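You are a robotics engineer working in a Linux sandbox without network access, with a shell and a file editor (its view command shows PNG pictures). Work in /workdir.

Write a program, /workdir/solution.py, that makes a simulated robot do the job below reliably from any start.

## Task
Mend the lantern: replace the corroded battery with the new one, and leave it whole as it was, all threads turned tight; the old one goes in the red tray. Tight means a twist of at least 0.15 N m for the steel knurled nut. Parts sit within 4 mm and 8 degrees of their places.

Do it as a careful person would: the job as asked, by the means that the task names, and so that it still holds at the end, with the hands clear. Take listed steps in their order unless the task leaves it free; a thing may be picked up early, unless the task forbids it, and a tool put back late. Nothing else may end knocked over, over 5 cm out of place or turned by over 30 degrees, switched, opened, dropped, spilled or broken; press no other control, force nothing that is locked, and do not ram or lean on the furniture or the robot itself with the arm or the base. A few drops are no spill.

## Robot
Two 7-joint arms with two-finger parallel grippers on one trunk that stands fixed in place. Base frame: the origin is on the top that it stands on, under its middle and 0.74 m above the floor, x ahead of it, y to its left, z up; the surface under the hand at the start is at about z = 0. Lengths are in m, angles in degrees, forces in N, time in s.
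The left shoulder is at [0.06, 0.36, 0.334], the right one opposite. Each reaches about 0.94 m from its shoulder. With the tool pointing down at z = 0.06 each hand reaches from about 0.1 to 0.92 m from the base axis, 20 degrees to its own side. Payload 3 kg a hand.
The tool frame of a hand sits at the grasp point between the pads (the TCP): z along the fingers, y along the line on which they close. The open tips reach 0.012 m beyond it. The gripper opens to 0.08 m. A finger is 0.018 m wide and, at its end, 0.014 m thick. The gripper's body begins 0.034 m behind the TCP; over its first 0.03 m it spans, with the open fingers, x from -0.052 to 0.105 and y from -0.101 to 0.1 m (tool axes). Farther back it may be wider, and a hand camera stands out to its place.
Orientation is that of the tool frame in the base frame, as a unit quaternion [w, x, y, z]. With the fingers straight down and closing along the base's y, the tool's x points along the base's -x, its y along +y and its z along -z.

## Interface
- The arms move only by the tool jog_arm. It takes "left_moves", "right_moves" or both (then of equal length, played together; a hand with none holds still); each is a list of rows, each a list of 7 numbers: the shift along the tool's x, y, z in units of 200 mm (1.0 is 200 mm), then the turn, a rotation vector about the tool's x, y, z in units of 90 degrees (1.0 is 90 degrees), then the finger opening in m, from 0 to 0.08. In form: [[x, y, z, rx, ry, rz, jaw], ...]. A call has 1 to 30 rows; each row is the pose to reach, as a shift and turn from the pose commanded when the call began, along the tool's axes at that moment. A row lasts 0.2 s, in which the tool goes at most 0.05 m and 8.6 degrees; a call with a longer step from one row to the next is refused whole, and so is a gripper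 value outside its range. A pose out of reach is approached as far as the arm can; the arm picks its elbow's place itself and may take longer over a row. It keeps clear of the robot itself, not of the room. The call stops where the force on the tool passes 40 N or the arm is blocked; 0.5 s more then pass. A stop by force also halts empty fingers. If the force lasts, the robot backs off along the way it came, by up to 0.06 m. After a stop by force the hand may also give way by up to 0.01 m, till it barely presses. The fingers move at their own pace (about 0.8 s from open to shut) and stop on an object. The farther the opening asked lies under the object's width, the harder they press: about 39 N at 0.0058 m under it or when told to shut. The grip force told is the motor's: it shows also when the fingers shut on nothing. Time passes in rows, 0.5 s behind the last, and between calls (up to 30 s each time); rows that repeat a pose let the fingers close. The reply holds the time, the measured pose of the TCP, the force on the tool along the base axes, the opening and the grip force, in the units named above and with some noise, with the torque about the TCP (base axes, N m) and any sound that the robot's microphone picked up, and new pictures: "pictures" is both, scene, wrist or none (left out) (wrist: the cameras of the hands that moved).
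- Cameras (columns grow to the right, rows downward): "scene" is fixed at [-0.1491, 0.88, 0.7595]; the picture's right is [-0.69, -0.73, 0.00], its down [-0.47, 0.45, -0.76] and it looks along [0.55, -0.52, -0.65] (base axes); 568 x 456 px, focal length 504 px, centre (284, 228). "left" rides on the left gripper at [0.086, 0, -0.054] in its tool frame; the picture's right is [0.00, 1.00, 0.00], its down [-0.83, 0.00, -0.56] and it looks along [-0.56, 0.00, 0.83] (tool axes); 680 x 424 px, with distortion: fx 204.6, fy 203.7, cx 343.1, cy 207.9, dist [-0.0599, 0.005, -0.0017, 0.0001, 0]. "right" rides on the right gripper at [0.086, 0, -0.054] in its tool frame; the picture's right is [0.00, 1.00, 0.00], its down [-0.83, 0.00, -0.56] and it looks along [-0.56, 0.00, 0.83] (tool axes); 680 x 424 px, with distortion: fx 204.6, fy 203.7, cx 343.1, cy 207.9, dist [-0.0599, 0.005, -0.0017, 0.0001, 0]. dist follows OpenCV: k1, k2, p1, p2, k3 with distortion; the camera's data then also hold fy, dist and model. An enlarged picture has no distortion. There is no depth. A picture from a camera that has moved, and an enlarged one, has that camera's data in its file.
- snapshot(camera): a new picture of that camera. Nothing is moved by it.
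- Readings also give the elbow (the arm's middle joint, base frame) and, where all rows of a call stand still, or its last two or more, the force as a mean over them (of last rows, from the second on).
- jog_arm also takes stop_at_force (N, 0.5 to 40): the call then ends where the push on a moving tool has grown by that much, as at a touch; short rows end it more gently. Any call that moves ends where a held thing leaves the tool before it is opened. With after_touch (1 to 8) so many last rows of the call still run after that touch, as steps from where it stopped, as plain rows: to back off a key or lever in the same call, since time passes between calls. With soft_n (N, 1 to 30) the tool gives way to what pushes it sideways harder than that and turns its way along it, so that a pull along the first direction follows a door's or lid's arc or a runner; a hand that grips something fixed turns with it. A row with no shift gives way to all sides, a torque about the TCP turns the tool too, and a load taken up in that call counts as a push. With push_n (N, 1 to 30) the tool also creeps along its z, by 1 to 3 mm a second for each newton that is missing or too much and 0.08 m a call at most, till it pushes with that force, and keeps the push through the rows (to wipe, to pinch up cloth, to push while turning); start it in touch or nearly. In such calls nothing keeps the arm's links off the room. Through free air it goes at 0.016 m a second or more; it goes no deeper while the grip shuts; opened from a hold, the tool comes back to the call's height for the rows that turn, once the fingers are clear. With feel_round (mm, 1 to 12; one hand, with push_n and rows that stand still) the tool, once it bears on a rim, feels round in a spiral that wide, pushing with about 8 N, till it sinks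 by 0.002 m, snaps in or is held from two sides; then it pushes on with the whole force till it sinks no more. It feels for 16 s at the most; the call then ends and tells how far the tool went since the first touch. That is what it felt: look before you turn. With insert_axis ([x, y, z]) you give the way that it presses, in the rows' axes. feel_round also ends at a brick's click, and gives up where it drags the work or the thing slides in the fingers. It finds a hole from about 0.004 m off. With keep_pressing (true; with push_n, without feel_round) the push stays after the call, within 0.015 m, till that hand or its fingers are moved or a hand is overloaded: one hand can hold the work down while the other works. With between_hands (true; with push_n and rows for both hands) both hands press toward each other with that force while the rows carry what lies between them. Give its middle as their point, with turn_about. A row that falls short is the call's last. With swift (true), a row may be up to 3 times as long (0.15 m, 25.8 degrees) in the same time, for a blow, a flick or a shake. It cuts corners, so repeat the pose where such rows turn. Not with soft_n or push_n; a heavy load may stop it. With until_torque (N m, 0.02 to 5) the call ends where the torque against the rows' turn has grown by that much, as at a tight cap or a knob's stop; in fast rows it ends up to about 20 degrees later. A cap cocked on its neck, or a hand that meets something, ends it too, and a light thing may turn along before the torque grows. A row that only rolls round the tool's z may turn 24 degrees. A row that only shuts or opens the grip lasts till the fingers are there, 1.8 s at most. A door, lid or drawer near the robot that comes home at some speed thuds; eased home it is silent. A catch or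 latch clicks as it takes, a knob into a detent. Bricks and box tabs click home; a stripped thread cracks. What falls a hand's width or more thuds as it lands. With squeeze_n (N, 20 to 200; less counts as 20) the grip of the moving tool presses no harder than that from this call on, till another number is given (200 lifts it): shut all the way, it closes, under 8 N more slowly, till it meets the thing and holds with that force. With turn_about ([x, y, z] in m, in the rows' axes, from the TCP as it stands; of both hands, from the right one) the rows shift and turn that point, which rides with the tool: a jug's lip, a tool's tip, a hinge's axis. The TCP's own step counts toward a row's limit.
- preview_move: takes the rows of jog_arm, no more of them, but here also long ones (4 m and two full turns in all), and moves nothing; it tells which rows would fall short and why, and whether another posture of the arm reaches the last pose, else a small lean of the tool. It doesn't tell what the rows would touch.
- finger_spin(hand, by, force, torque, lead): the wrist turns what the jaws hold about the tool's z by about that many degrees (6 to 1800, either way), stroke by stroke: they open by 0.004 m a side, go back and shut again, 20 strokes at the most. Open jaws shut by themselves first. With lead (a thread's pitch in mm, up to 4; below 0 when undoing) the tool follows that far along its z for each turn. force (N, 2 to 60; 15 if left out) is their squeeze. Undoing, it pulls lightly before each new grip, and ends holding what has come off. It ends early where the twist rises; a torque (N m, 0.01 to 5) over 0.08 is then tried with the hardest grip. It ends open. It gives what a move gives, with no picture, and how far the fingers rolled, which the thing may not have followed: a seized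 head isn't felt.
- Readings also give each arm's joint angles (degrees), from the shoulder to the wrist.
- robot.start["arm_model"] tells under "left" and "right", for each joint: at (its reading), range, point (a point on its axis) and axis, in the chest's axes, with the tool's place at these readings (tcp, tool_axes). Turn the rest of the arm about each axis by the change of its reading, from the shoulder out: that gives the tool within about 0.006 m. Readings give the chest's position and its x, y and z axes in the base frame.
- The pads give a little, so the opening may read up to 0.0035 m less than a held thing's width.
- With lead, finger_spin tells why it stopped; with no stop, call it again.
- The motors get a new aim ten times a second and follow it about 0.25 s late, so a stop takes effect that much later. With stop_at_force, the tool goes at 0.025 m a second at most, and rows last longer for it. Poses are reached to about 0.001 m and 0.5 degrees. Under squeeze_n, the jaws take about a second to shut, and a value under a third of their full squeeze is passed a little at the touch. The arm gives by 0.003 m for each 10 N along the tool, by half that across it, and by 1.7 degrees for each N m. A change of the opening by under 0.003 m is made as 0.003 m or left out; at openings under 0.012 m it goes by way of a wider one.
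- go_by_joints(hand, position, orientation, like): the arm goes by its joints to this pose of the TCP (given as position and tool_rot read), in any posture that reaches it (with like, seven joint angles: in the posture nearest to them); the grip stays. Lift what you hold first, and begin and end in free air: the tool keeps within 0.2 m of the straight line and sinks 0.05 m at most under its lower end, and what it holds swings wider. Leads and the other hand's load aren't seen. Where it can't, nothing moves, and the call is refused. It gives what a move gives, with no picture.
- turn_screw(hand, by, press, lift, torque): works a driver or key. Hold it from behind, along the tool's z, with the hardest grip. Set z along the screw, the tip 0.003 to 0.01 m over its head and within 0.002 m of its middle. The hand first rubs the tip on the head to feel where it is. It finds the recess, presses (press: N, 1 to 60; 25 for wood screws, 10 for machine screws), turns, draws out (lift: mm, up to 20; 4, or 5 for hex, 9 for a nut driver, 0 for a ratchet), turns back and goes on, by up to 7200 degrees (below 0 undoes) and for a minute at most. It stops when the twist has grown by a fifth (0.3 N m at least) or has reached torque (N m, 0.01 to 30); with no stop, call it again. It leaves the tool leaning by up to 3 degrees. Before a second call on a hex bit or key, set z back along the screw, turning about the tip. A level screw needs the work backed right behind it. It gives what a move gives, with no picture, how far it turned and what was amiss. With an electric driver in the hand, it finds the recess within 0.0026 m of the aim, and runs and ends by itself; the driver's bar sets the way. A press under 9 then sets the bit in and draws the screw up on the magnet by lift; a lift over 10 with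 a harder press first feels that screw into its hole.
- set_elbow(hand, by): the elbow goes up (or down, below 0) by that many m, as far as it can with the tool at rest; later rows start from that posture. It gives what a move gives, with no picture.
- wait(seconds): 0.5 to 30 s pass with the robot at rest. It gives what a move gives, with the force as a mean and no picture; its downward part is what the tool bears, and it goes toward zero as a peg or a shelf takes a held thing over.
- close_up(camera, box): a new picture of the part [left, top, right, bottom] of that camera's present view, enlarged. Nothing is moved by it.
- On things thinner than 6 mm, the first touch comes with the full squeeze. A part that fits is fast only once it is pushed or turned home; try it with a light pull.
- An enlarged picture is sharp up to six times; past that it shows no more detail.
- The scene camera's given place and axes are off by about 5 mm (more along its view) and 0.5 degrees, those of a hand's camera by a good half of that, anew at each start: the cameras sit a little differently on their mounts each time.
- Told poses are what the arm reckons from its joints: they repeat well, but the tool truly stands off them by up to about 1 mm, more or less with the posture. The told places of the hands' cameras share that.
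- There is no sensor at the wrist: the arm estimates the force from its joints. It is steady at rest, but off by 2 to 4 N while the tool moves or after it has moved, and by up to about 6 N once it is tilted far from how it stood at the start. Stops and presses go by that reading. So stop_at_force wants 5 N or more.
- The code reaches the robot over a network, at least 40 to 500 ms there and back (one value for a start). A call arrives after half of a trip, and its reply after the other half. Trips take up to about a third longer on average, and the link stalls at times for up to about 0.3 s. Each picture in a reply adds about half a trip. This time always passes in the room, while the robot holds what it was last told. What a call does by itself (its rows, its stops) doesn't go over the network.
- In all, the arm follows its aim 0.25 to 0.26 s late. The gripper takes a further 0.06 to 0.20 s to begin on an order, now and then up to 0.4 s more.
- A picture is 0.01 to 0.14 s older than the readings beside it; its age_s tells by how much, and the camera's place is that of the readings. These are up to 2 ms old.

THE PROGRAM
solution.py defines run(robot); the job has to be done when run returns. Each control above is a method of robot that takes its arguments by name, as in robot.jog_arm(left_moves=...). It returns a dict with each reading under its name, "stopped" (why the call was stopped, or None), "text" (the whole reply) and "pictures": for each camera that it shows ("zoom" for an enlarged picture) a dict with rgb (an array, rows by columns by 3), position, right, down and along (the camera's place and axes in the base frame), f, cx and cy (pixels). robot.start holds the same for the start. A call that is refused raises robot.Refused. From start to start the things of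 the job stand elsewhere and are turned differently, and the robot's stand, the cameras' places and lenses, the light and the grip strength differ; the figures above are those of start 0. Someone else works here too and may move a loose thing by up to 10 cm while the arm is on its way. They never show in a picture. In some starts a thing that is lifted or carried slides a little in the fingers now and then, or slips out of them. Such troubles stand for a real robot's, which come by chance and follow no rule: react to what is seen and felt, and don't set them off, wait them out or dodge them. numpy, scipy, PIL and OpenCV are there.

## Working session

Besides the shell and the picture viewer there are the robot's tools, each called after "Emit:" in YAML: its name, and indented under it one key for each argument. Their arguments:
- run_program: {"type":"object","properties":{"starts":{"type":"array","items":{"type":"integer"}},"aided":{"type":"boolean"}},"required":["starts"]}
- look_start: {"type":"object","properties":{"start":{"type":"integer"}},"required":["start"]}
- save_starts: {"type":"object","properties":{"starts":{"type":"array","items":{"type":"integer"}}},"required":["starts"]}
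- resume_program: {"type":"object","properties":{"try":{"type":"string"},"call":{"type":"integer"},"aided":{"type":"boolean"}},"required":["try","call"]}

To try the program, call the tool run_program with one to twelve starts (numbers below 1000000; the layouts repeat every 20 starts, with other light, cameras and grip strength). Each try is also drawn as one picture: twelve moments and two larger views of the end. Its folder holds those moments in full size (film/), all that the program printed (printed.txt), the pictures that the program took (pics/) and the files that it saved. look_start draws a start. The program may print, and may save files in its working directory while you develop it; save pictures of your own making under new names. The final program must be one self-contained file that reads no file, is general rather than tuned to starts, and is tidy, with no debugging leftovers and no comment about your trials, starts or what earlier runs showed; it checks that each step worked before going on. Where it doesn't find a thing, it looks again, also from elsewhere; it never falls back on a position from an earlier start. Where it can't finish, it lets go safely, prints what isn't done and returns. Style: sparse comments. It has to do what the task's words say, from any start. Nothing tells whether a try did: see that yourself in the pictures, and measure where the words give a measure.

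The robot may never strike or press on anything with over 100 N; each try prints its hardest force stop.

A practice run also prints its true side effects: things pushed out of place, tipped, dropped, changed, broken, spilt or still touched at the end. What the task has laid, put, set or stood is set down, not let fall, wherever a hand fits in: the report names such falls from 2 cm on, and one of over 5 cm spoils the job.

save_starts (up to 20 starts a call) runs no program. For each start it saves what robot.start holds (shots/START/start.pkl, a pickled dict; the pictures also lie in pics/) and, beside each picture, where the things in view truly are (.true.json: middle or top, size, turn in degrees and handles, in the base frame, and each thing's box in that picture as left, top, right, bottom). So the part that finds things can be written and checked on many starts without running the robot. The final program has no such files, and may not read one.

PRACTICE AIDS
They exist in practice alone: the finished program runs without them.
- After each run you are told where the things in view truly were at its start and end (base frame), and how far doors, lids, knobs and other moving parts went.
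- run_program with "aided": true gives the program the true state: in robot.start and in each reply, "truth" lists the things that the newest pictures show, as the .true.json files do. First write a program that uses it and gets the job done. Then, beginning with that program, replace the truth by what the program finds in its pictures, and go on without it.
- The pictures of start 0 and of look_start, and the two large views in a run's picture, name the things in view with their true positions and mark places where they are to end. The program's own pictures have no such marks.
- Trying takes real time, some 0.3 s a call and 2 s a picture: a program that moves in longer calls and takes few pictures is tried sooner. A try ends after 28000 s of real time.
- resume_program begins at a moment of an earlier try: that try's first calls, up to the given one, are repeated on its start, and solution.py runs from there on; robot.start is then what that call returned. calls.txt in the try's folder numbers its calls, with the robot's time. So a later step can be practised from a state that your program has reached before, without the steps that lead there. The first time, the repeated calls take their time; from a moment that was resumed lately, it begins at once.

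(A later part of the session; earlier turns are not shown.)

Emit:
run_program:
  starts: [140,141,142,143,144,145,146,147,148,149,150,151]

```text
start 140: the program ran to its end; ended at 478 s after 189 calls; force stops 0; side effects: ln handle is still touched; picture: runs/028_start140/film.png
truly, at the start (base frame, m): orange lantern middle [0.285, 0.407, 0.074], turned -96.0 degrees; new battery middle [0.262, 0.219, 0.053], turned -92.0 degrees; lantern hood middle [0.308, 0.405, 0.101], turned -96.0 degrees; lantern handle middle [0.308, 0.405, 0.147], turned -96.0 degrees; steel knurled nut middle [0.313, 0.447, 0.138], turned -96.0 degrees; steel knurled nut middle [0.304, 0.362, 0.138], turned -96.0 degrees; scrap tray top [0.312, 0.608, 0.004], turned -81.0 degrees; leaflet middle [0.546, 0.417, 0.133], turned -90.0 degrees; leaflet middle [0.582, -0.12, 0.133], turned -90.0 degrees; red tray middle [0.312, 0.608, 0.015], turned -81.0 degrees; long valve cover middle [0.398, 0.03, 0.007], turned -90.0 degrees; red bolt carton middle [0.408, 0.284, 0.01], turned -98.0 degrees; refilled battery middle [0.298, -0.12, 0.058], turned -90.0 degrees; rubber valve cap middle [0.283, 0.048, 0.006], turned -90.0 degrees; rubber valve cap middle [0.283, 0.002, 0.006], turned -90.0 degrees; rubber valve cap middle [0.283, 0.094, 0.006], turned -90.0 degrees
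truly, at the end (base frame, m): orange lantern middle [0.348, 0.42, 0.074], turned -70.0 degrees; new battery middle [0.262, 0.219, 0.053], turned -92.0 degrees; lantern hood middle [0.37, 0.428, 0.102], turned -70.0 degrees; lantern handle middle [0.311, 0.606, 0.046], turned 30.0 degrees; steel knurled nut middle [0.375, 0.214, 0.007], turned -98.0 degrees; steel knurled nut middle [0.345, 0.156, 0.007], turned 142.0 degrees; scrap tray top [0.311, 0.612, 0.004], turned -81.0 degrees; red tray middle [0.311, 0.612, 0.015], turned -81.0 degrees; blue gauge carton middle [0.368, 0.82, 0.01], turned -86.0 degrees; flat brown box inner wall middle [0.183, 0.77, 0.002], turned to 0.0 degrees (shut 90.0, open 0.0); flat brown box right front ear middle [0.288, 0.821, 0.002], turned to -0.0 degrees (shut 90.0, open 0.0); flat brown box wall top middle [0.183, 0.796, 0.002], turned to -0.0 degrees (shut 90.0, open 0.0); flat brown box front wall middle [0.183, 0.823, 0.002], turned to -0.0 degrees (shut 90.0, open 0.0); leaflet middle [0.546, 0.417, 0.133], turned -90.0 degrees; flat brown box right side middle [0.288, 0.918, 0.002], turned to -0.0 degrees (shut 90.0, open 0.0); flat brown box middle [0.183, 0.918, 0.002], turned 0.0 degrees
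truly, parts that move: flat brown box inner wall turns from 90 (shut) to 0 (open) degrees: 0 at the start, 0 to 0 on the way, 0 at the end; flat brown box right front ear turns from 90 (shut) to 0 (open) degrees: -0 at the start, -0 to -0 on the way, -0 at the end; flat brown box wall top turns from 90 (shut) to 0 (open) degrees: -0 at the start, -0 to -0 on the way, -0 at the end; flat brown box front wall turns from 90 (shut) to 0 (open) degrees: -0 at the start, -0 to -0 on the way, -0 at the end; flat brown box right side turns from 90 (shut) to 0 (open) degrees: -0 at the start, -0 to -0 on the way, -0 at the end
!! #165 stopped in row 7 (left hand): the held thing left the tool; 
!! #189 no free place for the handle
!! #189 no free place for the handle
!! #189 no free place for the handle
!! #189 no free place for the handle
!! #189 no free place for the handle
!! #189 no free place for the handle
!! #189 no free place for the handle
!! #189 no free place for the handle
!! #189 no free place for the handle
!! #189 no free place for the handle
Stopped: no free place for the handle. Not done: take off the handle; take off the hood; take off the contact bridge; put the corroded battery in the tray; fit the new battery; fit the contact bridge; fit the hood; fit the handle; fit and tighten the nuts; stand the lantern back; lift the hand clear
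!! #189 no free place for the handle
t=478 calls=189

start 141: the program ran to its end; ended at 1120 s after 496 calls; force stops 0; side effects: none; picture: runs/028_start141/film.png
truly, at the start (base frame, m): orange lantern middle [0.231, 0.401, 0.074], turned -83.0 degrees; new battery middle [0.337, 0.326, 0.053], turned -90.0 degrees; lantern hood middle [0.254, 0.403, 0.101], turned -83.0 degrees; lantern handle middle [0.254, 0.403, 0.147], turned -83.0 degrees; steel knurled nut middle [0.248, 0.446, 0.138], turned -83.0 degrees; steel knurled nut middle [0.259, 0.361, 0.138], turned -83.0 degrees; scrap tray top [0.235, 0.641, 0.004], turned -67.0 degrees; leaflet middle [0.582, -0.12, 0.133], turned -90.0 degrees; leaflet middle [0.607, 0.409, 0.133], turned -94.0 degrees; long valve cover middle [0.398, 0.03, 0.007], turned -90.0 degrees; red bolt carton middle [0.408, 0.284, 0.01], turned -98.0 degrees; rubber valve cap middle [0.283, 0.094, 0.006], turned -90.0 degrees; rubber valve cap middle [0.283, 0.048, 0.006], turned -90.0 degrees; rubber valve cap middle [0.283, 0.002, 0.006], turned -90.0 degrees; refilled battery middle [0.298, -0.12, 0.058], turned -90.0 degrees
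truly, at the end (base frame, m): orange lantern middle [0.23, 0.402, 0.074], turned -83.0 degrees; new battery middle [0.253, 0.405, 0.058], turned -83.0 degrees; contact bridge middle [0.252, 0.405, 0.111], turned -84.0 degrees; lantern hood middle [0.252, 0.405, 0.101], turned -84.0 degrees; lantern handle middle [0.252, 0.405, 0.147], turned -83.0 degrees; steel knurled nut middle [0.248, 0.447, 0.138], turned 88.0 degrees; steel knurled nut middle [0.257, 0.362, 0.138], turned 87.0 degrees; corroded battery middle [0.237, 0.641, 0.057], turned -60.0 degrees; scrap tray top [0.235, 0.641, 0.004], turned -67.0 degrees; red bolt carton middle [0.408, 0.284, 0.01], turned -98.0 degrees; plate pack middle [0.371, -0.416, 0.06], turned -90.0 degrees; plate pack middle [0.371, -0.478, 0.06], turned -90.0 degrees; plate pack middle [0.265, -0.416, 0.06], turned -90.0 degrees; plate pack middle [0.265, -0.478, 0.06], turned -90.0 degrees; red tray middle [0.235, 0.641, 0.015], turned -67.0 degrees; leaflet middle [0.607, 0.409, 0.133], turned -94.0 degrees
truly, parts that move: flat brown box inner wall turns from 90 (shut) to 0 (open) degrees: 0 at the start, 0 to 0 on the way, 0 at the end; flat brown box right front ear turns from 90 (shut) to 0 (open) degrees: -0 at the start, -0 to -0 on the way, -0 at the end; flat brown box wall top turns from 90 (shut) to 0 (open) degrees: -0 at the start, -0 to -0 on the way, -0 at the end; flat brown box front wall turns from 90 (shut) to 0 (open) degrees: -0 at the start, -0 to -0 on the way, -0 at the end; flat brown box right side turns from 90 (shut) to 0 (open) degrees: -0 at the start, -0 to -0 on the way, -0 at the end
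t=1120 calls=496

start 142: the program ran to its end; ended at 1048 s after 479 calls; force stops 0; side effects: none; picture: runs/028_start142/film.png
truly, at the start (base frame, m): orange lantern middle [0.247, 0.388, 0.074], turned -49.0 degrees; new battery middle [0.257, 0.217, 0.053], turned -125.0 degrees; lantern hood middle [0.264, 0.403, 0.101], turned -49.0 degrees; lantern handle middle [0.264, 0.403, 0.147], turned -49.0 degrees; steel knurled nut middle [0.236, 0.436, 0.138], turned -49.0 degrees; steel knurled nut middle [0.293, 0.371, 0.138], turned -49.0 degrees; scrap tray top [0.225, 0.575, 0.004], turned -121.0 degrees; leaflet middle [0.582, -0.12, 0.133], turned -90.0 degrees; leaflet middle [0.581, 0.401, 0.133], turned -100.0 degrees; long valve cover middle [0.398, 0.03, 0.007], turned -90.0 degrees; red bolt carton middle [0.408, 0.284, 0.01], turned -98.0 degrees; red tray middle [0.225, 0.575, 0.015], turned -121.0 degrees; refilled battery middle [0.298, -0.12, 0.058], turned -90.0 degrees; rubber valve cap middle [0.283, 0.048, 0.006], turned -90.0 degrees
truly, at the end (base frame, m): orange lantern middle [0.246, 0.389, 0.074], turned -49.0 degrees; new battery middle [0.264, 0.404, 0.058], turned -49.0 degrees; contact bridge middle [0.264, 0.404, 0.111], turned -49.0 degrees; lantern hood middle [0.264, 0.404, 0.101], turned -49.0 degrees; lantern handle middle [0.264, 0.403, 0.147], turned -49.0 degrees; steel knurled nut middle [0.236, 0.436, 0.138], turned 119.0 degrees; steel knurled nut middle [0.292, 0.371, 0.138], turned 161.0 degrees; corroded battery middle [0.238, 0.587, 0.057], turned -61.0 degrees; scrap tray top [0.225, 0.575, 0.004], turned -121.0 degrees; red tray middle [0.225, 0.575, 0.015], turned -121.0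 degrees; red bolt carton middle [0.408, 0.284, 0.01], turned -98.0 degrees; plate pack middle [0.371, -0.416, 0.06], turned -90.0 degrees; plate pack middle [0.371, -0.478, 0.06], turned -90.0 degrees; leaflet middle [0.581, 0.401, 0.133], turned -100.0 degrees; plate pack middle [0.265, -0.416, 0.06], turned -90.0 degrees; plate pack middle [0.265, -0.478, 0.06], turned -90.0 degrees
truly, parts that move: flat brown box inner wall turns from 90 (shut) to 0 (open) degrees: 0 at the start, 0 to 0 on the way, 0 at the end; flat brown box right front ear turns from 90 (shut) to 0 (open) degrees: -0 at the start, -0 to -0 on the way, -0 at the end; flat brown box wall top turns from 90 (shut) to 0 (open) degrees: -0 at the start, -0 to -0 on the way, -0 at the end; flat brown box front wall turns from 90 (shut) to 0 (open) degrees: -0 at the start, -0 to -0 on the way, -0 at the end; flat brown box right side turns from 90 (shut) to 0 (open) degrees: -0 at the start, -0 to -0 on the way, -0 at the end; flat brown box left front ear turns from 90 (shut) to 0 (open) degrees: -0 at the start, -0 to -0 on the way, -0 at the end
t=1048 calls=479

start 143: the program ran to its end; ended at 1024 s after 485 calls; force stops 0; side effects: none; picture: runs/028_start143/film.png
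truly, at the start (base frame, m): orange lantern middle [0.268, 0.379, 0.074], turned -82.0 degrees; new battery middle [0.321, 0.265, 0.053], turned -101.0 degrees; lantern hood middle [0.29, 0.383, 0.101], turned -82.0 degrees; lantern handle middle [0.29, 0.383, 0.147], turned -82.0 degrees; steel knurled nut middle [0.284, 0.425, 0.138], turned -82.0 degrees; steel knurled nut middle [0.296, 0.34, 0.138], turned -82.0 degrees; scrap tray top [0.208, 0.582, 0.004], turned -97.0 degrees; leaflet middle [0.582, -0.12, 0.133], turned -90.0 degrees; long valve cover middle [0.398, 0.03, 0.007], turned -90.0 degrees; leaflet middle [0.55, 0.368, 0.133], turned -92.0 degrees; red tray middle [0.208, 0.582, 0.015], turned -97.0 degrees; refilled battery middle [0.298, -0.12, 0.058], turned -90.0 degrees; rubber valve cap middle [0.283, 0.048, 0.006], turned -90.0 degrees; rubber valve cap middle [0.283, 0.002, 0.006], turned -90.0 degrees; rubber valve cap middle [0.283, 0.094, 0.006], turned -90.0 degrees; red bolt carton middle [0.408, 0.284, 0.01], turned -98.0 degrees
truly, at the end (base frame, m): orange lantern middle [0.267, 0.38, 0.074], turned -82.0 degrees; new battery middle [0.289, 0.384, 0.058], turned -82.0 degrees; contact bridge middle [0.29, 0.384, 0.111], turned -82.0 degrees; lantern hood middle [0.289, 0.384, 0.101], turned -82.0 degrees; lantern handle middle [0.289, 0.383, 0.147], turned -82.0 degrees; steel knurled nut middle [0.283, 0.426, 0.138], turned 83.0 degrees; steel knurled nut middle [0.296, 0.341, 0.138], turned 124.0 degrees; corroded battery middle [0.223, 0.596, 0.057], turned -77.0 degrees; scrap tray top [0.208, 0.582, 0.004], turned -97.0 degrees; leaflet middle [0.55, 0.368, 0.133], turned -92.0 degrees; red bolt carton middle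 [0.408, 0.284, 0.01], turned -98.0 degrees; plate pack middle [0.371, -0.416, 0.06], turned -90.0 degrees; plate pack middle [0.371, -0.478, 0.06], turned -90.0 degrees; plate pack middle [0.265, -0.416, 0.06], turned -90.0 degrees; plate pack middle [0.265, -0.478, 0.06], turned -90.0 degrees; red tray middle [0.208, 0.582, 0.015], turned -97.0 degrees
truly, parts that move: flat brown box inner wall turns from 90 (shut) to 0 (open) degrees: 0 at the start, 0 to 0 on the way, 0 at the end; flat brown box right front ear turns from 90 (shut) to 0 (open) degrees: -0 at the start, -0 to -0 on the way, -0 at the end; flat brown box wall top turns from 90 (shut) to 0 (open) degrees: -0 at the start, -0 to -0 on the way, -0 at the end; flat brown box front wall turns from 90 (shut) to 0 (open) degrees: -0 at the start, -0 to -0 on the way, -0 at the end; flat brown box right side turns from 90 (shut) to 0 (open) degrees: -0 at the start, -0 to -0 on the way, -0 at the end; flat brown box right back ear turns from 90 (shut) to 0 (open) degrees: 0 at the start, 0 to 0 on the way, 0 at the end
t=1024 calls=485

start 144: the program ran to its end; ended at 1162 s after 563 calls; force stops 0; side effects: none; picture: runs/028_start144/film.png
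truly, at the start (base frame, m): orange lantern middle [0.289, 0.418, 0.074], turned -99.0 degrees; new battery middle [0.325, 0.298, 0.053], turned -60.0 degrees; lantern hood middle [0.311, 0.415, 0.101], turned -99.0 degrees; lantern handle middle [0.311, 0.415, 0.147], turned -99.0 degrees; steel knurled nut middle [0.318, 0.457, 0.138], turned -99.0 degrees; steel knurled nut middle [0.305, 0.372, 0.138], turned -99.0 degrees; scrap tray top [0.338, 0.589, 0.004], turned -122.0 degrees; leaflet middle [0.582, -0.12, 0.133], turned -90.0 degrees; red tray middle [0.338, 0.589, 0.015], turned -122.0 degrees; long valve cover middle [0.398, 0.03, 0.007], turned -90.0 degrees; leaflet middle [0.613, 0.321, 0.133], turned -89.0 degrees; red bolt carton middle [0.408, 0.284, 0.01], turned -98.0 degrees; refilled battery middle [0.298, -0.12, 0.058], turned -90.0 degrees; rubber valve cap middle [0.283, 0.048, 0.006], turned -90.0 degrees; rubber valve cap middle [0.283, 0.002, 0.006], turned -90.0 degrees; rubber valve cap middle [0.283, 0.094, 0.006], turned -90.0 degrees
truly, at the end (base frame, m): orange lantern middle [0.288, 0.42, 0.074], turned -99.0 degrees; new battery middle [0.311, 0.416, 0.058], turned -99.0 degrees; lantern hood middle [0.31, 0.416, 0.101], turned -99.0 degrees; lantern handle middle [0.31, 0.416, 0.147], turned -99.0 degrees; steel knurled nut middle [0.317, 0.459, 0.138], turned 102.0 degrees; steel knurled nut middle [0.304, 0.374, 0.138], turned 30.0 degrees; corroded battery middle [0.339, 0.586, 0.057], turned -90.0 degrees; scrap tray top [0.338, 0.589, 0.004], turned -122.0 degrees; red bolt carton middle [0.408, 0.284, 0.01], turned -98.0 degrees; red tray middle [0.338, 0.589, 0.015], turned -122.0 degrees; plate pack middle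 [0.371, -0.416, 0.06], turned -90.0 degrees; plate pack middle [0.371, -0.478, 0.06], turned -90.0 degrees; leaflet middle [0.613, 0.321, 0.133], turned -89.0 degrees; plate pack middle [0.265, -0.416, 0.06], turned -90.0 degrees; plate pack middle [0.265, -0.478, 0.06], turned -90.0 degrees; drying board middle [0.318, -0.478, 0.01], turned -90.0 degrees
truly, parts that move: flat brown box inner wall turns from 90 (shut) to 0 (open) degrees: 0 at the start, 0 to 0 on the way, 0 at the end; flat brown box right front ear turns from 90 (shut) to 0 (open) degrees: -0 at the start, -0 to -0 on the way, -0 at the end; flat brown box wall top turns from 90 (shut) to 0 (open) degrees: -0 at the start, -0 to -0 on the way, -0 at the end; flat brown box front wall turns from 90 (shut) to 0 (open) degrees: -0 at the start, -0 to -0 on the way, -0 at the end; flat brown box left front ear turns from 90 (shut) to 0 (open) degrees: -0 at the start, -0 to -0 on the way, -0 at the end; flat brown box left side turns from 90 (shut) to 0 (open) degrees: -0 at the start, -0 to -0 on the way, -0 at the end
!! #152 stopped in row 3 (left hand): the held thing left the tool; 
!! #191 stopped in row 8 (left hand): the held thing left the tool; 
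!! #236 stopped in row 5 (left hand): the held thing left the tool; 
!! #249 no free place for the contact bridge
!! #260 stopped in row 10 (left hand): the held thing left the tool;
t=1162 calls=563

start 145: the program ran to its end; ended at 1121 s after 485 calls; force stops 0; side effects: none; picture: runs/028_start145/film.png
truly, at the start (base frame, m): orange lantern middle [0.239, 0.36, 0.074], turned -106.0 degrees; new battery middle [0.212, 0.243, 0.053], turned -85.0 degrees; lantern hood middle [0.261, 0.354, 0.101], turned -106.0 degrees; lantern handle middle [0.261, 0.354, 0.147], turned -106.0 degrees; steel knurled nut middle [0.273, 0.396, 0.138], turned -106.0 degrees; steel knurled nut middle [0.25, 0.313, 0.138], turned -106.0 degrees; scrap tray top [0.203, 0.635, 0.004], turned -86.0 degrees; leaflet middle [0.576, 0.425, 0.133], turned -81.0 degrees; leaflet middle [0.582, -0.12, 0.133], turned -90.0 degrees; red tray middle [0.203, 0.635, 0.015], turned -86.0 degrees; red bolt carton middle [0.408, 0.284, 0.01], turned -98.0 degrees; long valve cover middle [0.398, 0.03, 0.007], turned -90.0 degrees; blue gauge carton middle [0.368, 0.82, 0.01], turned -86.0 degrees; flat brown box inner wall middle [0.183, 0.77, 0.002], turned to 0.0 degrees (shut 90.0, open 0.0); flat brown box right front ear middle [0.288, 0.821, 0.002], turned to -0.0 degrees (shut 90.0, open 0.0); flat brown box wall top middle [0.183, 0.796, 0.002], turned to -0.0 degrees (shut 90.0, open 0.0)
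truly, at the end (base frame, m): orange lantern middle [0.24, 0.361, 0.074], turned -105.0 degrees; new battery middle [0.262, 0.356, 0.058], turned -105.0 degrees; contact bridge middle [0.262, 0.356, 0.111], turned -105.0 degrees; lantern hood middle [0.262, 0.355, 0.101], turned -105.0 degrees; lantern handle middle [0.262, 0.355, 0.147], turned -105.0 degrees; steel knurled nut middle [0.273, 0.397, 0.138], turned 65.0 degrees; steel knurled nut middle [0.251, 0.314, 0.138], turned -163.0 degrees; corroded battery middle [0.214, 0.638, 0.057], turned -75.0 degrees; red bolt carton middle [0.408, 0.284, 0.01], turned -98.0 degrees; plate pack middle [0.371, -0.416, 0.06], turned -90.0 degrees; plate pack middle [0.371, -0.478, 0.06], turned -90.0 degrees; leaflet middle [0.576, 0.425, 0.133], turned -81.0 degrees; plate pack middle [0.265, -0.416, 0.06], turned -90.0 degrees; plate pack middle [0.265, -0.478, 0.06], turned -90.0 degrees; rubber valve cap middle [0.283, 0.094, 0.006], turned -90.0 degrees; rubber valve cap middle [0.233, 0.094, 0.006], turned -90.0 degrees
truly, parts that move: flat brown box inner wall turns from 90 (shut) to 0 (open) degrees: 0 at the start, 0 to 0 on the way, 0 at the end; flat brown box right front ear turns from 90 (shut) to 0 (open) degrees: -0 at the start, -0 to -0 on the way, -0 at the end; flat brown box wall top turns from 90 (shut) to 0 (open) degrees: -0 at the start, -0 to -0 on the way, -0 at the end; flat brown box front wall turns from 90 (shut) to 0 (open) degrees: -0 at the start, -0 to -0 on the way, -0 at the end; flat brown box right side turns from 90 (shut) to 0 (open) degrees: -0 at the start, -0 to -0 on the way, -0 at the end; flat brown box left front ear turns from 90 (shut) to 0 (open) degrees: -0 at the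 start, -0 to -0 on the way, -0 at the end
t=1121 calls=485

start 146: the program ran to its end; ended at 1079 s after 499 calls; force stops 0; side effects: none; picture: runs/028_start146/film.png
truly, at the start (base frame, m): orange lantern middle [0.271, 0.425, 0.074], turned -78.0 degrees; new battery middle [0.308, 0.284, 0.053], turned -105.0 degrees; lantern hood middle [0.294, 0.43, 0.101], turned -78.0 degrees; lantern handle middle [0.294, 0.43, 0.147], turned -78.0 degrees; steel knurled nut middle [0.284, 0.472, 0.138], turned -78.0 degrees; steel knurled nut middle [0.303, 0.388, 0.138], turned -78.0 degrees; scrap tray top [0.227, 0.601, 0.004], turned -122.0 degrees; leaflet middle [0.582, -0.12, 0.133], turned -90.0 degrees; long valve cover middle [0.398, 0.03, 0.007], turned -90.0 degrees; leaflet middle [0.584, 0.364, 0.133], turned -80.0 degrees; red bolt carton middle [0.408, 0.284, 0.01], turned -98.0 degrees; red tray middle [0.227, 0.601, 0.015], turned -122.0 degrees; rubber valve cap middle [0.283, 0.094, 0.006], turned -90.0 degrees; rubber valve cap middle [0.283, 0.048, 0.006], turned -90.0 degrees; rubber valve cap middle [0.283, 0.002, 0.006], turned -90.0 degrees; refilled battery middle [0.298, -0.12, 0.058], turned -90.0 degrees
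truly, at the end (base frame, m): orange lantern middle [0.271, 0.427, 0.074], turned -78.0 degrees; new battery middle [0.294, 0.432, 0.058], turned -78.0 degrees; lantern hood middle [0.293, 0.431, 0.101], turned -78.0 degrees; lantern handle middle [0.293, 0.431, 0.147], turned -78.0 degrees; steel knurled nut middle [0.284, 0.473, 0.138], turned 45.0 degrees; steel knurled nut middle [0.302, 0.389, 0.138], turned -87.0 degrees; corroded battery middle [0.237, 0.615, 0.057], turned -75.0 degrees; scrap tray top [0.227, 0.601, 0.004], turned -122.0 degrees; leaflet middle [0.584, 0.364, 0.133], turned -80.0 degrees; red bolt carton middle [0.408, 0.284, 0.01], turned -98.0 degrees; plate pack middle [0.371, -0.416, 0.06], turned -90.0 degrees; red tray middle [0.227, 0.601, 0.015], turned -122.0 degrees; plate pack middle [0.371, -0.478, 0.06], turned -90.0 degrees; plate pack middle [0.265, -0.416, 0.06], turned -90.0 degrees; plate pack middle [0.265, -0.478, 0.06], turned -90.0 degrees; drying board middle [0.318, -0.478, 0.01], turned -90.0 degrees
truly, parts that move: flat brown box inner wall turns from 90 (shut) to 0 (open) degrees: 0 at the start, 0 to 0 on the way, 0 at the end; flat brown box right front ear turns from 90 (shut) to 0 (open) degrees: -0 at the start, -0 to -0 on the way, -0 at the end; flat brown box wall top turns from 90 (shut) to 0 (open) degrees: -0 at the start, -0 to -0 on the way, -0 at the end; flat brown box front wall turns from 90 (shut) to 0 (open) degrees: -0 at the start, -0 to -0 on the way, -0 at the end; flat brown box right side turns from 90 (shut) to 0 (open) degrees: -0 at the start, -0 to -0 on the way, -0 at the end; flat brown box left front ear turns from 90 (shut) to 0 (open) degrees: -0 at the start, -0 to -0 on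 the way, -0 at the end; flat brown box left side turns from 90 (shut) to 0 (open) degrees: -0 at the start, -0 to -0 on the way, -0 at the end
!! #306 the nut is not where it was
t=1079 calls=499

start 147: the program ran to its end; ended at 746 s after 324 calls; force stops 0; side effects: none; picture: runs/028_start147/film.png
truly, at the start (base frame, m): orange lantern middle [0.265, 0.409, 0.074], turned -105.0 degrees; new battery middle [0.215, 0.207, 0.053], turned -133.0 degrees; lantern hood middle [0.287, 0.403, 0.101], turned -105.0 degrees; lantern handle middle [0.287, 0.403, 0.147], turned -105.0 degrees; steel knurled nut middle [0.298, 0.445, 0.138], turned -105.0 degrees; steel knurled nut middle [0.277, 0.362, 0.138], turned -105.0 degrees; scrap tray top [0.333, 0.61, 0.004], turned -111.0 degrees; leaflet middle [0.604, 0.444, 0.133], turned -83.0 degrees; leaflet middle [0.582, -0.12, 0.133], turned -90.0 degrees; long valve cover middle [0.398, 0.03, 0.007], turned -90.0 degrees; red tray middle [0.333, 0.61, 0.015], turned -111.0 degrees; refilled battery middle [0.298, -0.12, 0.058], turned -90.0 degrees; rubber valve cap middle [0.283, 0.002, 0.006], turned -90.0 degrees; rubber valve cap middle [0.283, 0.048, 0.006], turned -90.0 degrees; red bolt carton middle [0.408, 0.284, 0.01], turned -98.0 degrees; rubber valve cap middle [0.283, 0.094, 0.006], turned -90.0 degrees
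truly, at the end (base frame, m): orange lantern middle [0.357, 0.407, 0.074], turned -86.0 degrees; new battery middle [0.227, 0.364, 0.024], turned 23.0 degrees; contact bridge middle [0.494, 0.171, 0.006], turned -80.0 degrees; lantern hood middle [0.315, 0.156, 0.024], turned 140.0 degrees; steel knurled nut middle [0.36, 0.215, 0.007], turned 84.0 degrees; steel knurled nut middle [0.434, 0.186, 0.007], turned 125.0 degrees; corroded battery middle [0.334, 0.607, 0.057], turned -90.0 degrees; scrap tray top [0.333, 0.61, 0.004], turned -111.0 degrees; leaflet middle [0.604, 0.444, 0.133], turned -83.0 degrees; red bolt carton middle [0.408, 0.284, 0.01], turned -98.0 degrees; plate pack middle [0.371, -0.416, 0.06], turned -90.0 degrees; plate pack middle [0.371, -0.478, 0.06], turned -90.0 degrees; plate pack middle [0.265, -0.416, 0.06], turned -90.0 degrees; plate pack middle [0.265, -0.478, 0.06], turned -90.0 degrees; red tray middle [0.333, 0.61, 0.015], turned -111.0 degrees; drying board middle [0.318, -0.478, 0.01], turned -90.0 degrees
truly, parts that move: flat brown box inner wall turns from 90 (shut) to 0 (open) degrees: 0 at the start, 0 to 0 on the way, 0 at the end; flat brown box right front ear turns from 90 (shut) to 0 (open) degrees: -0 at the start, -0 to -0 on the way, -0 at the end; flat brown box wall top turns from 90 (shut) to 0 (open) degrees: -0 at the start, -0 to -0 on the way, -0 at the end; flat brown box right side turns from 90 (shut) to 0 (open) degrees: -0 at the start, -0 to -0 on the way, -0 at the end; flat brown box right back ear turns from 90 (shut) to 0 (open) degrees: 0 at the start, 0 to 0 on the way, 0 at the end; flat brown box front wall turns from 90 (shut) to 0 (open) degrees: -0 at the start, -0 to -0 on the way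, -0 at the end
!! #242 stopped in row 4 (left hand): the held thing left the tool; 
!! #272 the new battery is not where it was
!! #300 the hand met something at the new battery
!! #303 the new battery is out of reach
!! #306 the new battery is out of reach
!! #309 the new battery is out of reach
!! #312 the new battery is out of reach
!! #315 the new battery is out of reach
!! #318 the new battery is out of reach
!! #321 the new battery is out of reach
!! #321 the new battery is out of reach
Stopped: the new battery is out of reach. Not done: fit the new battery; fit the contact bridge; fit the hood; fit the handle; fit and tighten the nuts; stand the lantern back; lift the hand clear
t=746 calls=324

start 148: the program ran to its end; ended at 1112 s after 481 calls; force stops 0; side effects: none; picture: runs/028_start148/film.png
truly, at the start (base frame, m): orange lantern middle [0.296, 0.421, 0.074], turned -79.0 degrees; new battery middle [0.202, 0.277, 0.053], turned -124.0 degrees; lantern hood middle [0.319, 0.426, 0.101], turned -79.0 degrees; lantern handle middle [0.319, 0.426, 0.147], turned -79.0 degrees; steel knurled nut middle [0.311, 0.468, 0.138], turned -79.0 degrees; steel knurled nut middle [0.327, 0.383, 0.138], turned -79.0 degrees; scrap tray top [0.207, 0.607, 0.004], turned -90.0 degrees; leaflet middle [0.608, 0.339, 0.133], turned -84.0 degrees; leaflet middle [0.582, -0.12, 0.133], turned -90.0 degrees; red bolt carton middle [0.408, 0.284, 0.01], turned -98.0 degrees; long valve cover middle [0.398, 0.03, 0.007], turned -90.0 degrees; red tray middle [0.207, 0.607, 0.015], turned -90.0 degrees; refilled battery middle [0.298, -0.12, 0.058], turned -90.0 degrees; rubber valve cap middle [0.283, 0.048, 0.006], turned -90.0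 degrees; rubber valve cap middle [0.283, 0.094, 0.006], turned -90.0 degrees; rubber valve cap middle [0.283, 0.002, 0.006], turned -90.0 degrees
truly, at the end (base frame, m): orange lantern middle [0.296, 0.422, 0.074], turned -79.0 degrees; new battery middle [0.319, 0.427, 0.058], turned -80.0 degrees; contact bridge middle [0.318, 0.427, 0.111], turned -79.0 degrees; lantern hood middle [0.319, 0.427, 0.101], turned -79.0 degrees; lantern handle middle [0.318, 0.427, 0.147], turned -79.0 degrees; steel knurled nut middle [0.311, 0.469, 0.138], turned 117.0 degrees; steel knurled nut middle [0.327, 0.384, 0.138], turned 49.0 degrees; corroded battery middle [0.229, 0.629, 0.057], turned -75.0 degrees; scrap tray top [0.207, 0.607, 0.004], turned -90.0 degrees; red bolt carton middle [0.408, 0.284, 0.01], turned -98.0 degrees; leaflet middle [0.608, 0.339, 0.133], turned -84.0 degrees; plate pack middle [0.371, -0.416, 0.06], turned -90.0 degrees; plate pack middle [0.371, -0.478, 0.06], turned -90.0 degrees; plate pack middle [0.265, -0.416, 0.06], turned -90.0 degrees; plate pack middle [0.265, -0.478, 0.06], turned -90.0 degrees; red tray middle [0.207, 0.607, 0.015], turned -90.0 degrees
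truly, parts that move: flat brown box inner wall turns from 90 (shut) to 0 (open) degrees: 0 at the start, 0 to 0 on the way, 0 at the end; flat brown box right front ear turns from 90 (shut) to 0 (open) degrees: -0 at the start, -0 to -0 on the way, -0 at the end; flat brown box wall top turns from 90 (shut) to 0 (open) degrees: -0 at the start, -0 to -0 on the way, -0 at the end; flat brown box front wall turns from 90 (shut) to 0 (open) degrees: -0 at the start, -0 to -0 on the way, -0 at the end; flat brown box right side turns from 90 (shut) to 0 (open) degrees: -0 at the start, -0 to -0 on the way, -0 at the end
t=1111 calls=481

start 149: the program ran to its end; ended at 1051 s after 477 calls; force stops 0; side effects: none; picture: runs/028_start149/film.png
truly, at the start (base frame, m): orange lantern middle [0.265, 0.378, 0.074], turned -107.0 degrees; new battery middle [0.175, 0.246, 0.053], turned -67.0 degrees; lantern hood middle [0.287, 0.371, 0.101], turned -107.0 degrees; lantern handle middle [0.287, 0.371, 0.147], turned -107.0 degrees; steel knurled nut middle [0.3, 0.412, 0.138], turned -107.0 degrees; steel knurled nut middle [0.275, 0.33, 0.138], turned -107.0 degrees; scrap tray top [0.207, 0.583, 0.004], turned -84.0 degrees; leaflet middle [0.582, -0.12, 0.133], turned -90.0 degrees; long valve cover middle [0.398, 0.03, 0.007], turned -90.0 degrees; leaflet middle [0.606, 0.428, 0.133], turned -93.0 degrees; refilled battery middle [0.298, -0.12, 0.058], turned -90.0 degrees
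truly, at the end (base frame, m): orange lantern middle [0.266, 0.378, 0.074], turned -107.0 degrees; new battery middle [0.288, 0.371, 0.058], turned -107.0 degrees; contact bridge middle [0.287, 0.371, 0.111], turned -107.0 degrees; lantern hood middle [0.288, 0.372, 0.101], turned -107.0 degrees; lantern handle middle [0.287, 0.371, 0.147], turned -107.0 degrees; steel knurled nut middle [0.3, 0.412, 0.138], turned 91.0 degrees; steel knurled nut middle [0.275, 0.33, 0.138], turned 9.0 degrees; corroded battery middle [0.226, 0.601, 0.057], turned -76.0 degrees; scrap tray top [0.207, 0.583, 0.004], turned -84.0 degrees; red bolt carton middle [0.408, 0.284, 0.01], turned -98.0 degrees; plate pack middle [0.371, -0.416, 0.06], turned -90.0 degrees; plate pack middle [0.371, -0.478, 0.06], turned -90.0 degrees; leaflet middle [0.606, 0.428, 0.133], turned -93.0 degrees; plate pack middle [0.265, -0.416, 0.06], turned -90.0 degrees; plate pack middle [0.265, -0.478, 0.06], turned -90.0 degrees; red tray middle [0.207, 0.583, 0.015], turned -84.0 degrees
truly, parts that move: flat brown box inner wall turns from 90 (shut) to 0 (open) degrees: 0 at the start, 0 to 0 on the way, 0 at the end; flat brown box right front ear turns from 90 (shut) to 0 (open) degrees: -0 at the start, -0 to -0 on the way, -0 at the end; flat brown box wall top turns from 90 (shut) to 0 (open) degrees: -0 at the start, -0 to -0 on the way, -0 at the end; flat brown box front wall turns from 90 (shut) to 0 (open) degrees: -0 at the start, -0 to -0 on the way, -0 at the end; flat brown box right side turns from 90 (shut) to 0 (open) degrees: -0 at the start, -0 to -0 on the way, -0 at the end; flat brown box left front ear turns from 90 (shut) to 0 (open) degrees: -0 at the start, -0 to -0 on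 the way, -0 at the end
!! #180 stopped in row 2 (left hand): the held thing left the tool; 
t=1051 calls=477

start 150: the program ran to its end; ended at 1229 s after 519 calls; force stops 0; side effects: none; picture: runs/028_start150/film.png
truly, at the start (base frame, m): orange lantern middle [0.261, 0.389, 0.074], turned -69.0 degrees; new battery middle [0.297, 0.268, 0.053], turned -93.0 degrees; lantern hood middle [0.282, 0.397, 0.101], turned -69.0 degrees; lantern handle middle [0.282, 0.397, 0.147], turned -69.0 degrees; steel knurled nut middle [0.267, 0.438, 0.138], turned -69.0 degrees; steel knurled nut middle [0.297, 0.357, 0.138], turned -69.0 degrees; scrap tray top [0.275, 0.571, 0.004], turned -110.0 degrees; leaflet middle [0.582, -0.12, 0.133], turned -90.0 degrees; leaflet middle [0.59, 0.384, 0.133], turned -83.0 degrees; long valve cover middle [0.398, 0.03, 0.007], turned -90.0 degrees; red tray middle [0.275, 0.571, 0.015], turned -110.0 degrees; red bolt carton middle [0.408, 0.284, 0.01], turned -98.0 degrees
truly, at the end (base frame, m): orange lantern middle [0.261, 0.39, 0.074], turned -69.0 degrees; new battery middle [0.283, 0.399, 0.058], turned -70.0 degrees; lantern hood middle [0.283, 0.399, 0.101], turned -69.0 degrees; lantern handle middle [0.282, 0.398, 0.147], turned -69.0 degrees; steel knurled nut middle [0.268, 0.438, 0.138], turned 164.0 degrees; steel knurled nut middle [0.298, 0.358, 0.138], turned 79.0 degrees; corroded battery middle [0.283, 0.587, 0.057], turned -75.0 degrees; scrap tray top [0.275, 0.571, 0.004], turned -110.0 degrees; red bolt carton middle [0.408, 0.284, 0.01], turned -98.0 degrees; red tray middle [0.275, 0.571, 0.015], turned -110.0 degrees; leaflet middle [0.59, 0.384, 0.133],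 turned -83.0 degrees; plate pack middle [0.371, -0.416, 0.06], turned -90.0 degrees; plate pack middle [0.371, -0.478, 0.06], turned -90.0 degrees; plate pack middle [0.265, -0.416, 0.06], turned -90.0 degrees; plate pack middle [0.265, -0.478, 0.06], turned -90.0 degrees; drying board middle [0.318, -0.478, 0.01], turned -90.0 degrees
truly, parts that move: flat brown box inner wall turns from 90 (shut) to 0 (open) degrees: 0 at the start, 0 to 0 on the way, 0 at the end; flat brown box right front ear turns from 90 (shut) to 0 (open) degrees: -0 at the start, -0 to -0 on the way, -0 at the end; flat brown box wall top turns from 90 (shut) to 0 (open) degrees: -0 at the start, -0 to -0 on the way, -0 at the end; flat brown box front wall turns from 90 (shut) to 0 (open) degrees: -0 at the start, -0 to -0 on the way, -0 at the end; flat brown box right side turns from 90 (shut) to 0 (open) degrees: -0 at the start, -0 to -0 on the way, -0 at the end
!! #152 stopped in row 4 (left hand): the held thing left the tool; 
!! #175 stopped in row 4 (left hand): the held thing left the tool; 
t=1229 calls=519

start 151: the program ran to its end; ended at 1140 s after 460 calls; force stops 0; side effects: none; picture: runs/028_start151/film.png
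truly, at the start (base frame, m): orange lantern middle [0.287, 0.368, 0.074], turned -81.0 degrees; new battery middle [0.252, 0.224, 0.053], turned -111.0 degrees; lantern hood middle [0.31, 0.372, 0.101], turned -81.0 degrees; lantern handle middle [0.31, 0.372, 0.147], turned -81.0 degrees; steel knurled nut middle [0.303, 0.414, 0.138], turned -81.0 degrees; steel knurled nut middle [0.316, 0.329, 0.138], turned -81.0 degrees; scrap tray top [0.324, 0.636, 0.004], turned -121.0 degrees; leaflet middle [0.582, -0.12, 0.133], turned -90.0 degrees; long valve cover middle [0.398, 0.03, 0.007], turned -90.0 degrees; refilled battery middle [0.298, -0.12, 0.058], turned -90.0 degrees; rubber valve cap middle [0.283, 0.002, 0.006], turned -90.0 degrees; rubber valve cap middle [0.283, 0.048, 0.006], turned -90.0 degrees; leaflet middle [0.587, 0.407, 0.133], turned -96.0 degrees; rubber valve cap middle [0.283, 0.094, 0.006], turned -90.0 degrees; red tray middle [0.324, 0.636, 0.015], turned -121.0 degrees; rubber valve cap middle [0.233, 0.002, 0.006], turned -90.0 degrees
truly, at the end (base frame, m): orange lantern middle [0.287, 0.369, 0.074], turned -81.0 degrees; new battery middle [0.31, 0.373, 0.058], turned -81.0 degrees; contact bridge middle [0.309, 0.373, 0.111], turned -81.0 degrees; lantern hood middle [0.31, 0.372, 0.101], turned -81.0 degrees; lantern handle middle [0.309, 0.372, 0.147], turned -81.0 degrees; steel knurled nut middle [0.303, 0.416, 0.138], turned 89.0 degrees; steel knurled nut middle [0.317, 0.331, 0.138], turned 86.0 degrees; corroded battery middle [0.325, 0.635, 0.057], turned -75.0 degrees; scrap tray top [0.324, 0.636, 0.004], turned -121.0 degrees; red bolt carton middle [0.408, 0.284, 0.01], turned -98.0 degrees; leaflet middle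 [0.587, 0.407, 0.133], turned -96.0 degrees; plate pack middle [0.371, -0.416, 0.06], turned -90.0 degrees; plate pack middle [0.371, -0.478, 0.06], turned -90.0 degrees; plate pack middle [0.265, -0.416, 0.06], turned -90.0 degrees; plate pack middle [0.265, -0.478, 0.06], turned -90.0 degrees; red tray middle [0.324, 0.636, 0.015], turned -121.0 degrees
truly, parts that move: flat brown box inner wall turns from 90 (shut) to 0 (open) degrees: 0 at the start, 0 to 0 on the way, 0 at the end; flat brown box right front ear turns from 90 (shut) to 0 (open) degrees: -0 at the start, -0 to -0 on the way, -0 at the end; flat brown box wall top turns from 90 (shut) to 0 (open) degrees: -0 at the start, -0 to -0 on the way, -0 at the end; flat brown box front wall turns from 90 (shut) to 0 (open) degrees: -0 at the start, -0 to -0 on the way, -0 at the end; flat brown box right side turns from 90 (shut) to 0 (open) degrees: -0 at the start, -0 to -0 on the way, -0 at the end; flat brown box left front ear turns from 90 (shut) to 0 (open) degrees: -0 at the start, -0 to -0 on the way, -0 at the end
t=1139 calls=460
```

```bash
cd /workdir && ls && wc -l src/*.py && cat build.sh tn.sh story.sh
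```

```text
S.pkl
__pycache__
a.out
b.out
ba.out
ba.py
ba_src
build.sh
dev.py
e1.py
e2.py
e3.py
e4.py
e5.py
ed.py
geo.py
ik.py
kin.py
lost.py
mc.py
mc2.py
mc3.py
mc4.py
mont.py
pics
reach.py
runs
shots
solution.py
src
src_v0
src_v1
src_v2
src_v3
start0
story.sh
t1.py
t10.py
t11.py
t12.py
t13.py
t14.py
t15.py
t2.py
t3.out
t3.py
t4.py
t5.py
t6.py
t7.py
t8.py
t9.py
tab.py
tb.sh
tn.sh
tum.py
tv.sh
v
   72 src/base0.py
   45 src/bench.py
   93 src/camera.py
   15 src/dev.py
  372 src/job.py
  152 src/look.py
  203 src/motion.py
  151 src/parts.py
  172 src/plan.py
  282 src/shape.py
  102 src/trace.py
   41 src/x1.py
   34 src/x2.py
   28 src/x3.py
   38 src/x4.py
   20 src/x5.py
   19 src/x6.py
 1839 total
#!/bin/sh
cd /workdir/src && cat motion.py camera.py shape.py parts.py bench.py plan.py look.py job.py "$@" > ../solution.py && cd .. && python3 -m py_compile solution.py && wc -l solution.py
#!/bin/sh
# tn.sh run_start from to [width]
grep -v "T \(leaflet\|red bolt\|long\|blue\)" /workdir/runs/$1/trace.txt | awk -v a="$2" -v b="$3" '$1 ~ /^#[0-9]+$/ {n=substr($1,2)+0} n>=a && n<=b' | sed "s/stopped in row \([0-9]*\) (left hand): //; s/{'stop_at_force': \([0-9]*\)}/sf\1/; s/ tz [-0-9.]*//; s/the force on the tool changed/touch/" | cut -c1-${4:-170}
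#!/bin/sh
# story.sh run_start : one line per drop
awk '/^  #/{n=substr($1,2)} /^DROP/{printf "\n#%s %s %s", n, substr($2,1,6), substr($0,index($0,"["))} /^    cands/&&/half 0.025/{match($0,/\[[^[]*\[[^]]*\]/); x=substr($0,RSTART+1,RLENGTH-1); gsub(/ +/," ",x); printf " {%s}", x} /^DRAG/{printf " DRAG"} /^    grip [1-9]/{printf " G"} /fit .* see_on_studs/{printf " studs%s",$NF} /^!! Trouble/&&!/slip$/&&!/as it lay/{printf " !%s(%s)", n, substr($0,12,34)} /leant/{printf " LEANT"} END{print ""}' /workdir/runs/$1/trace.txt | cut -c1-${2:-330}
```

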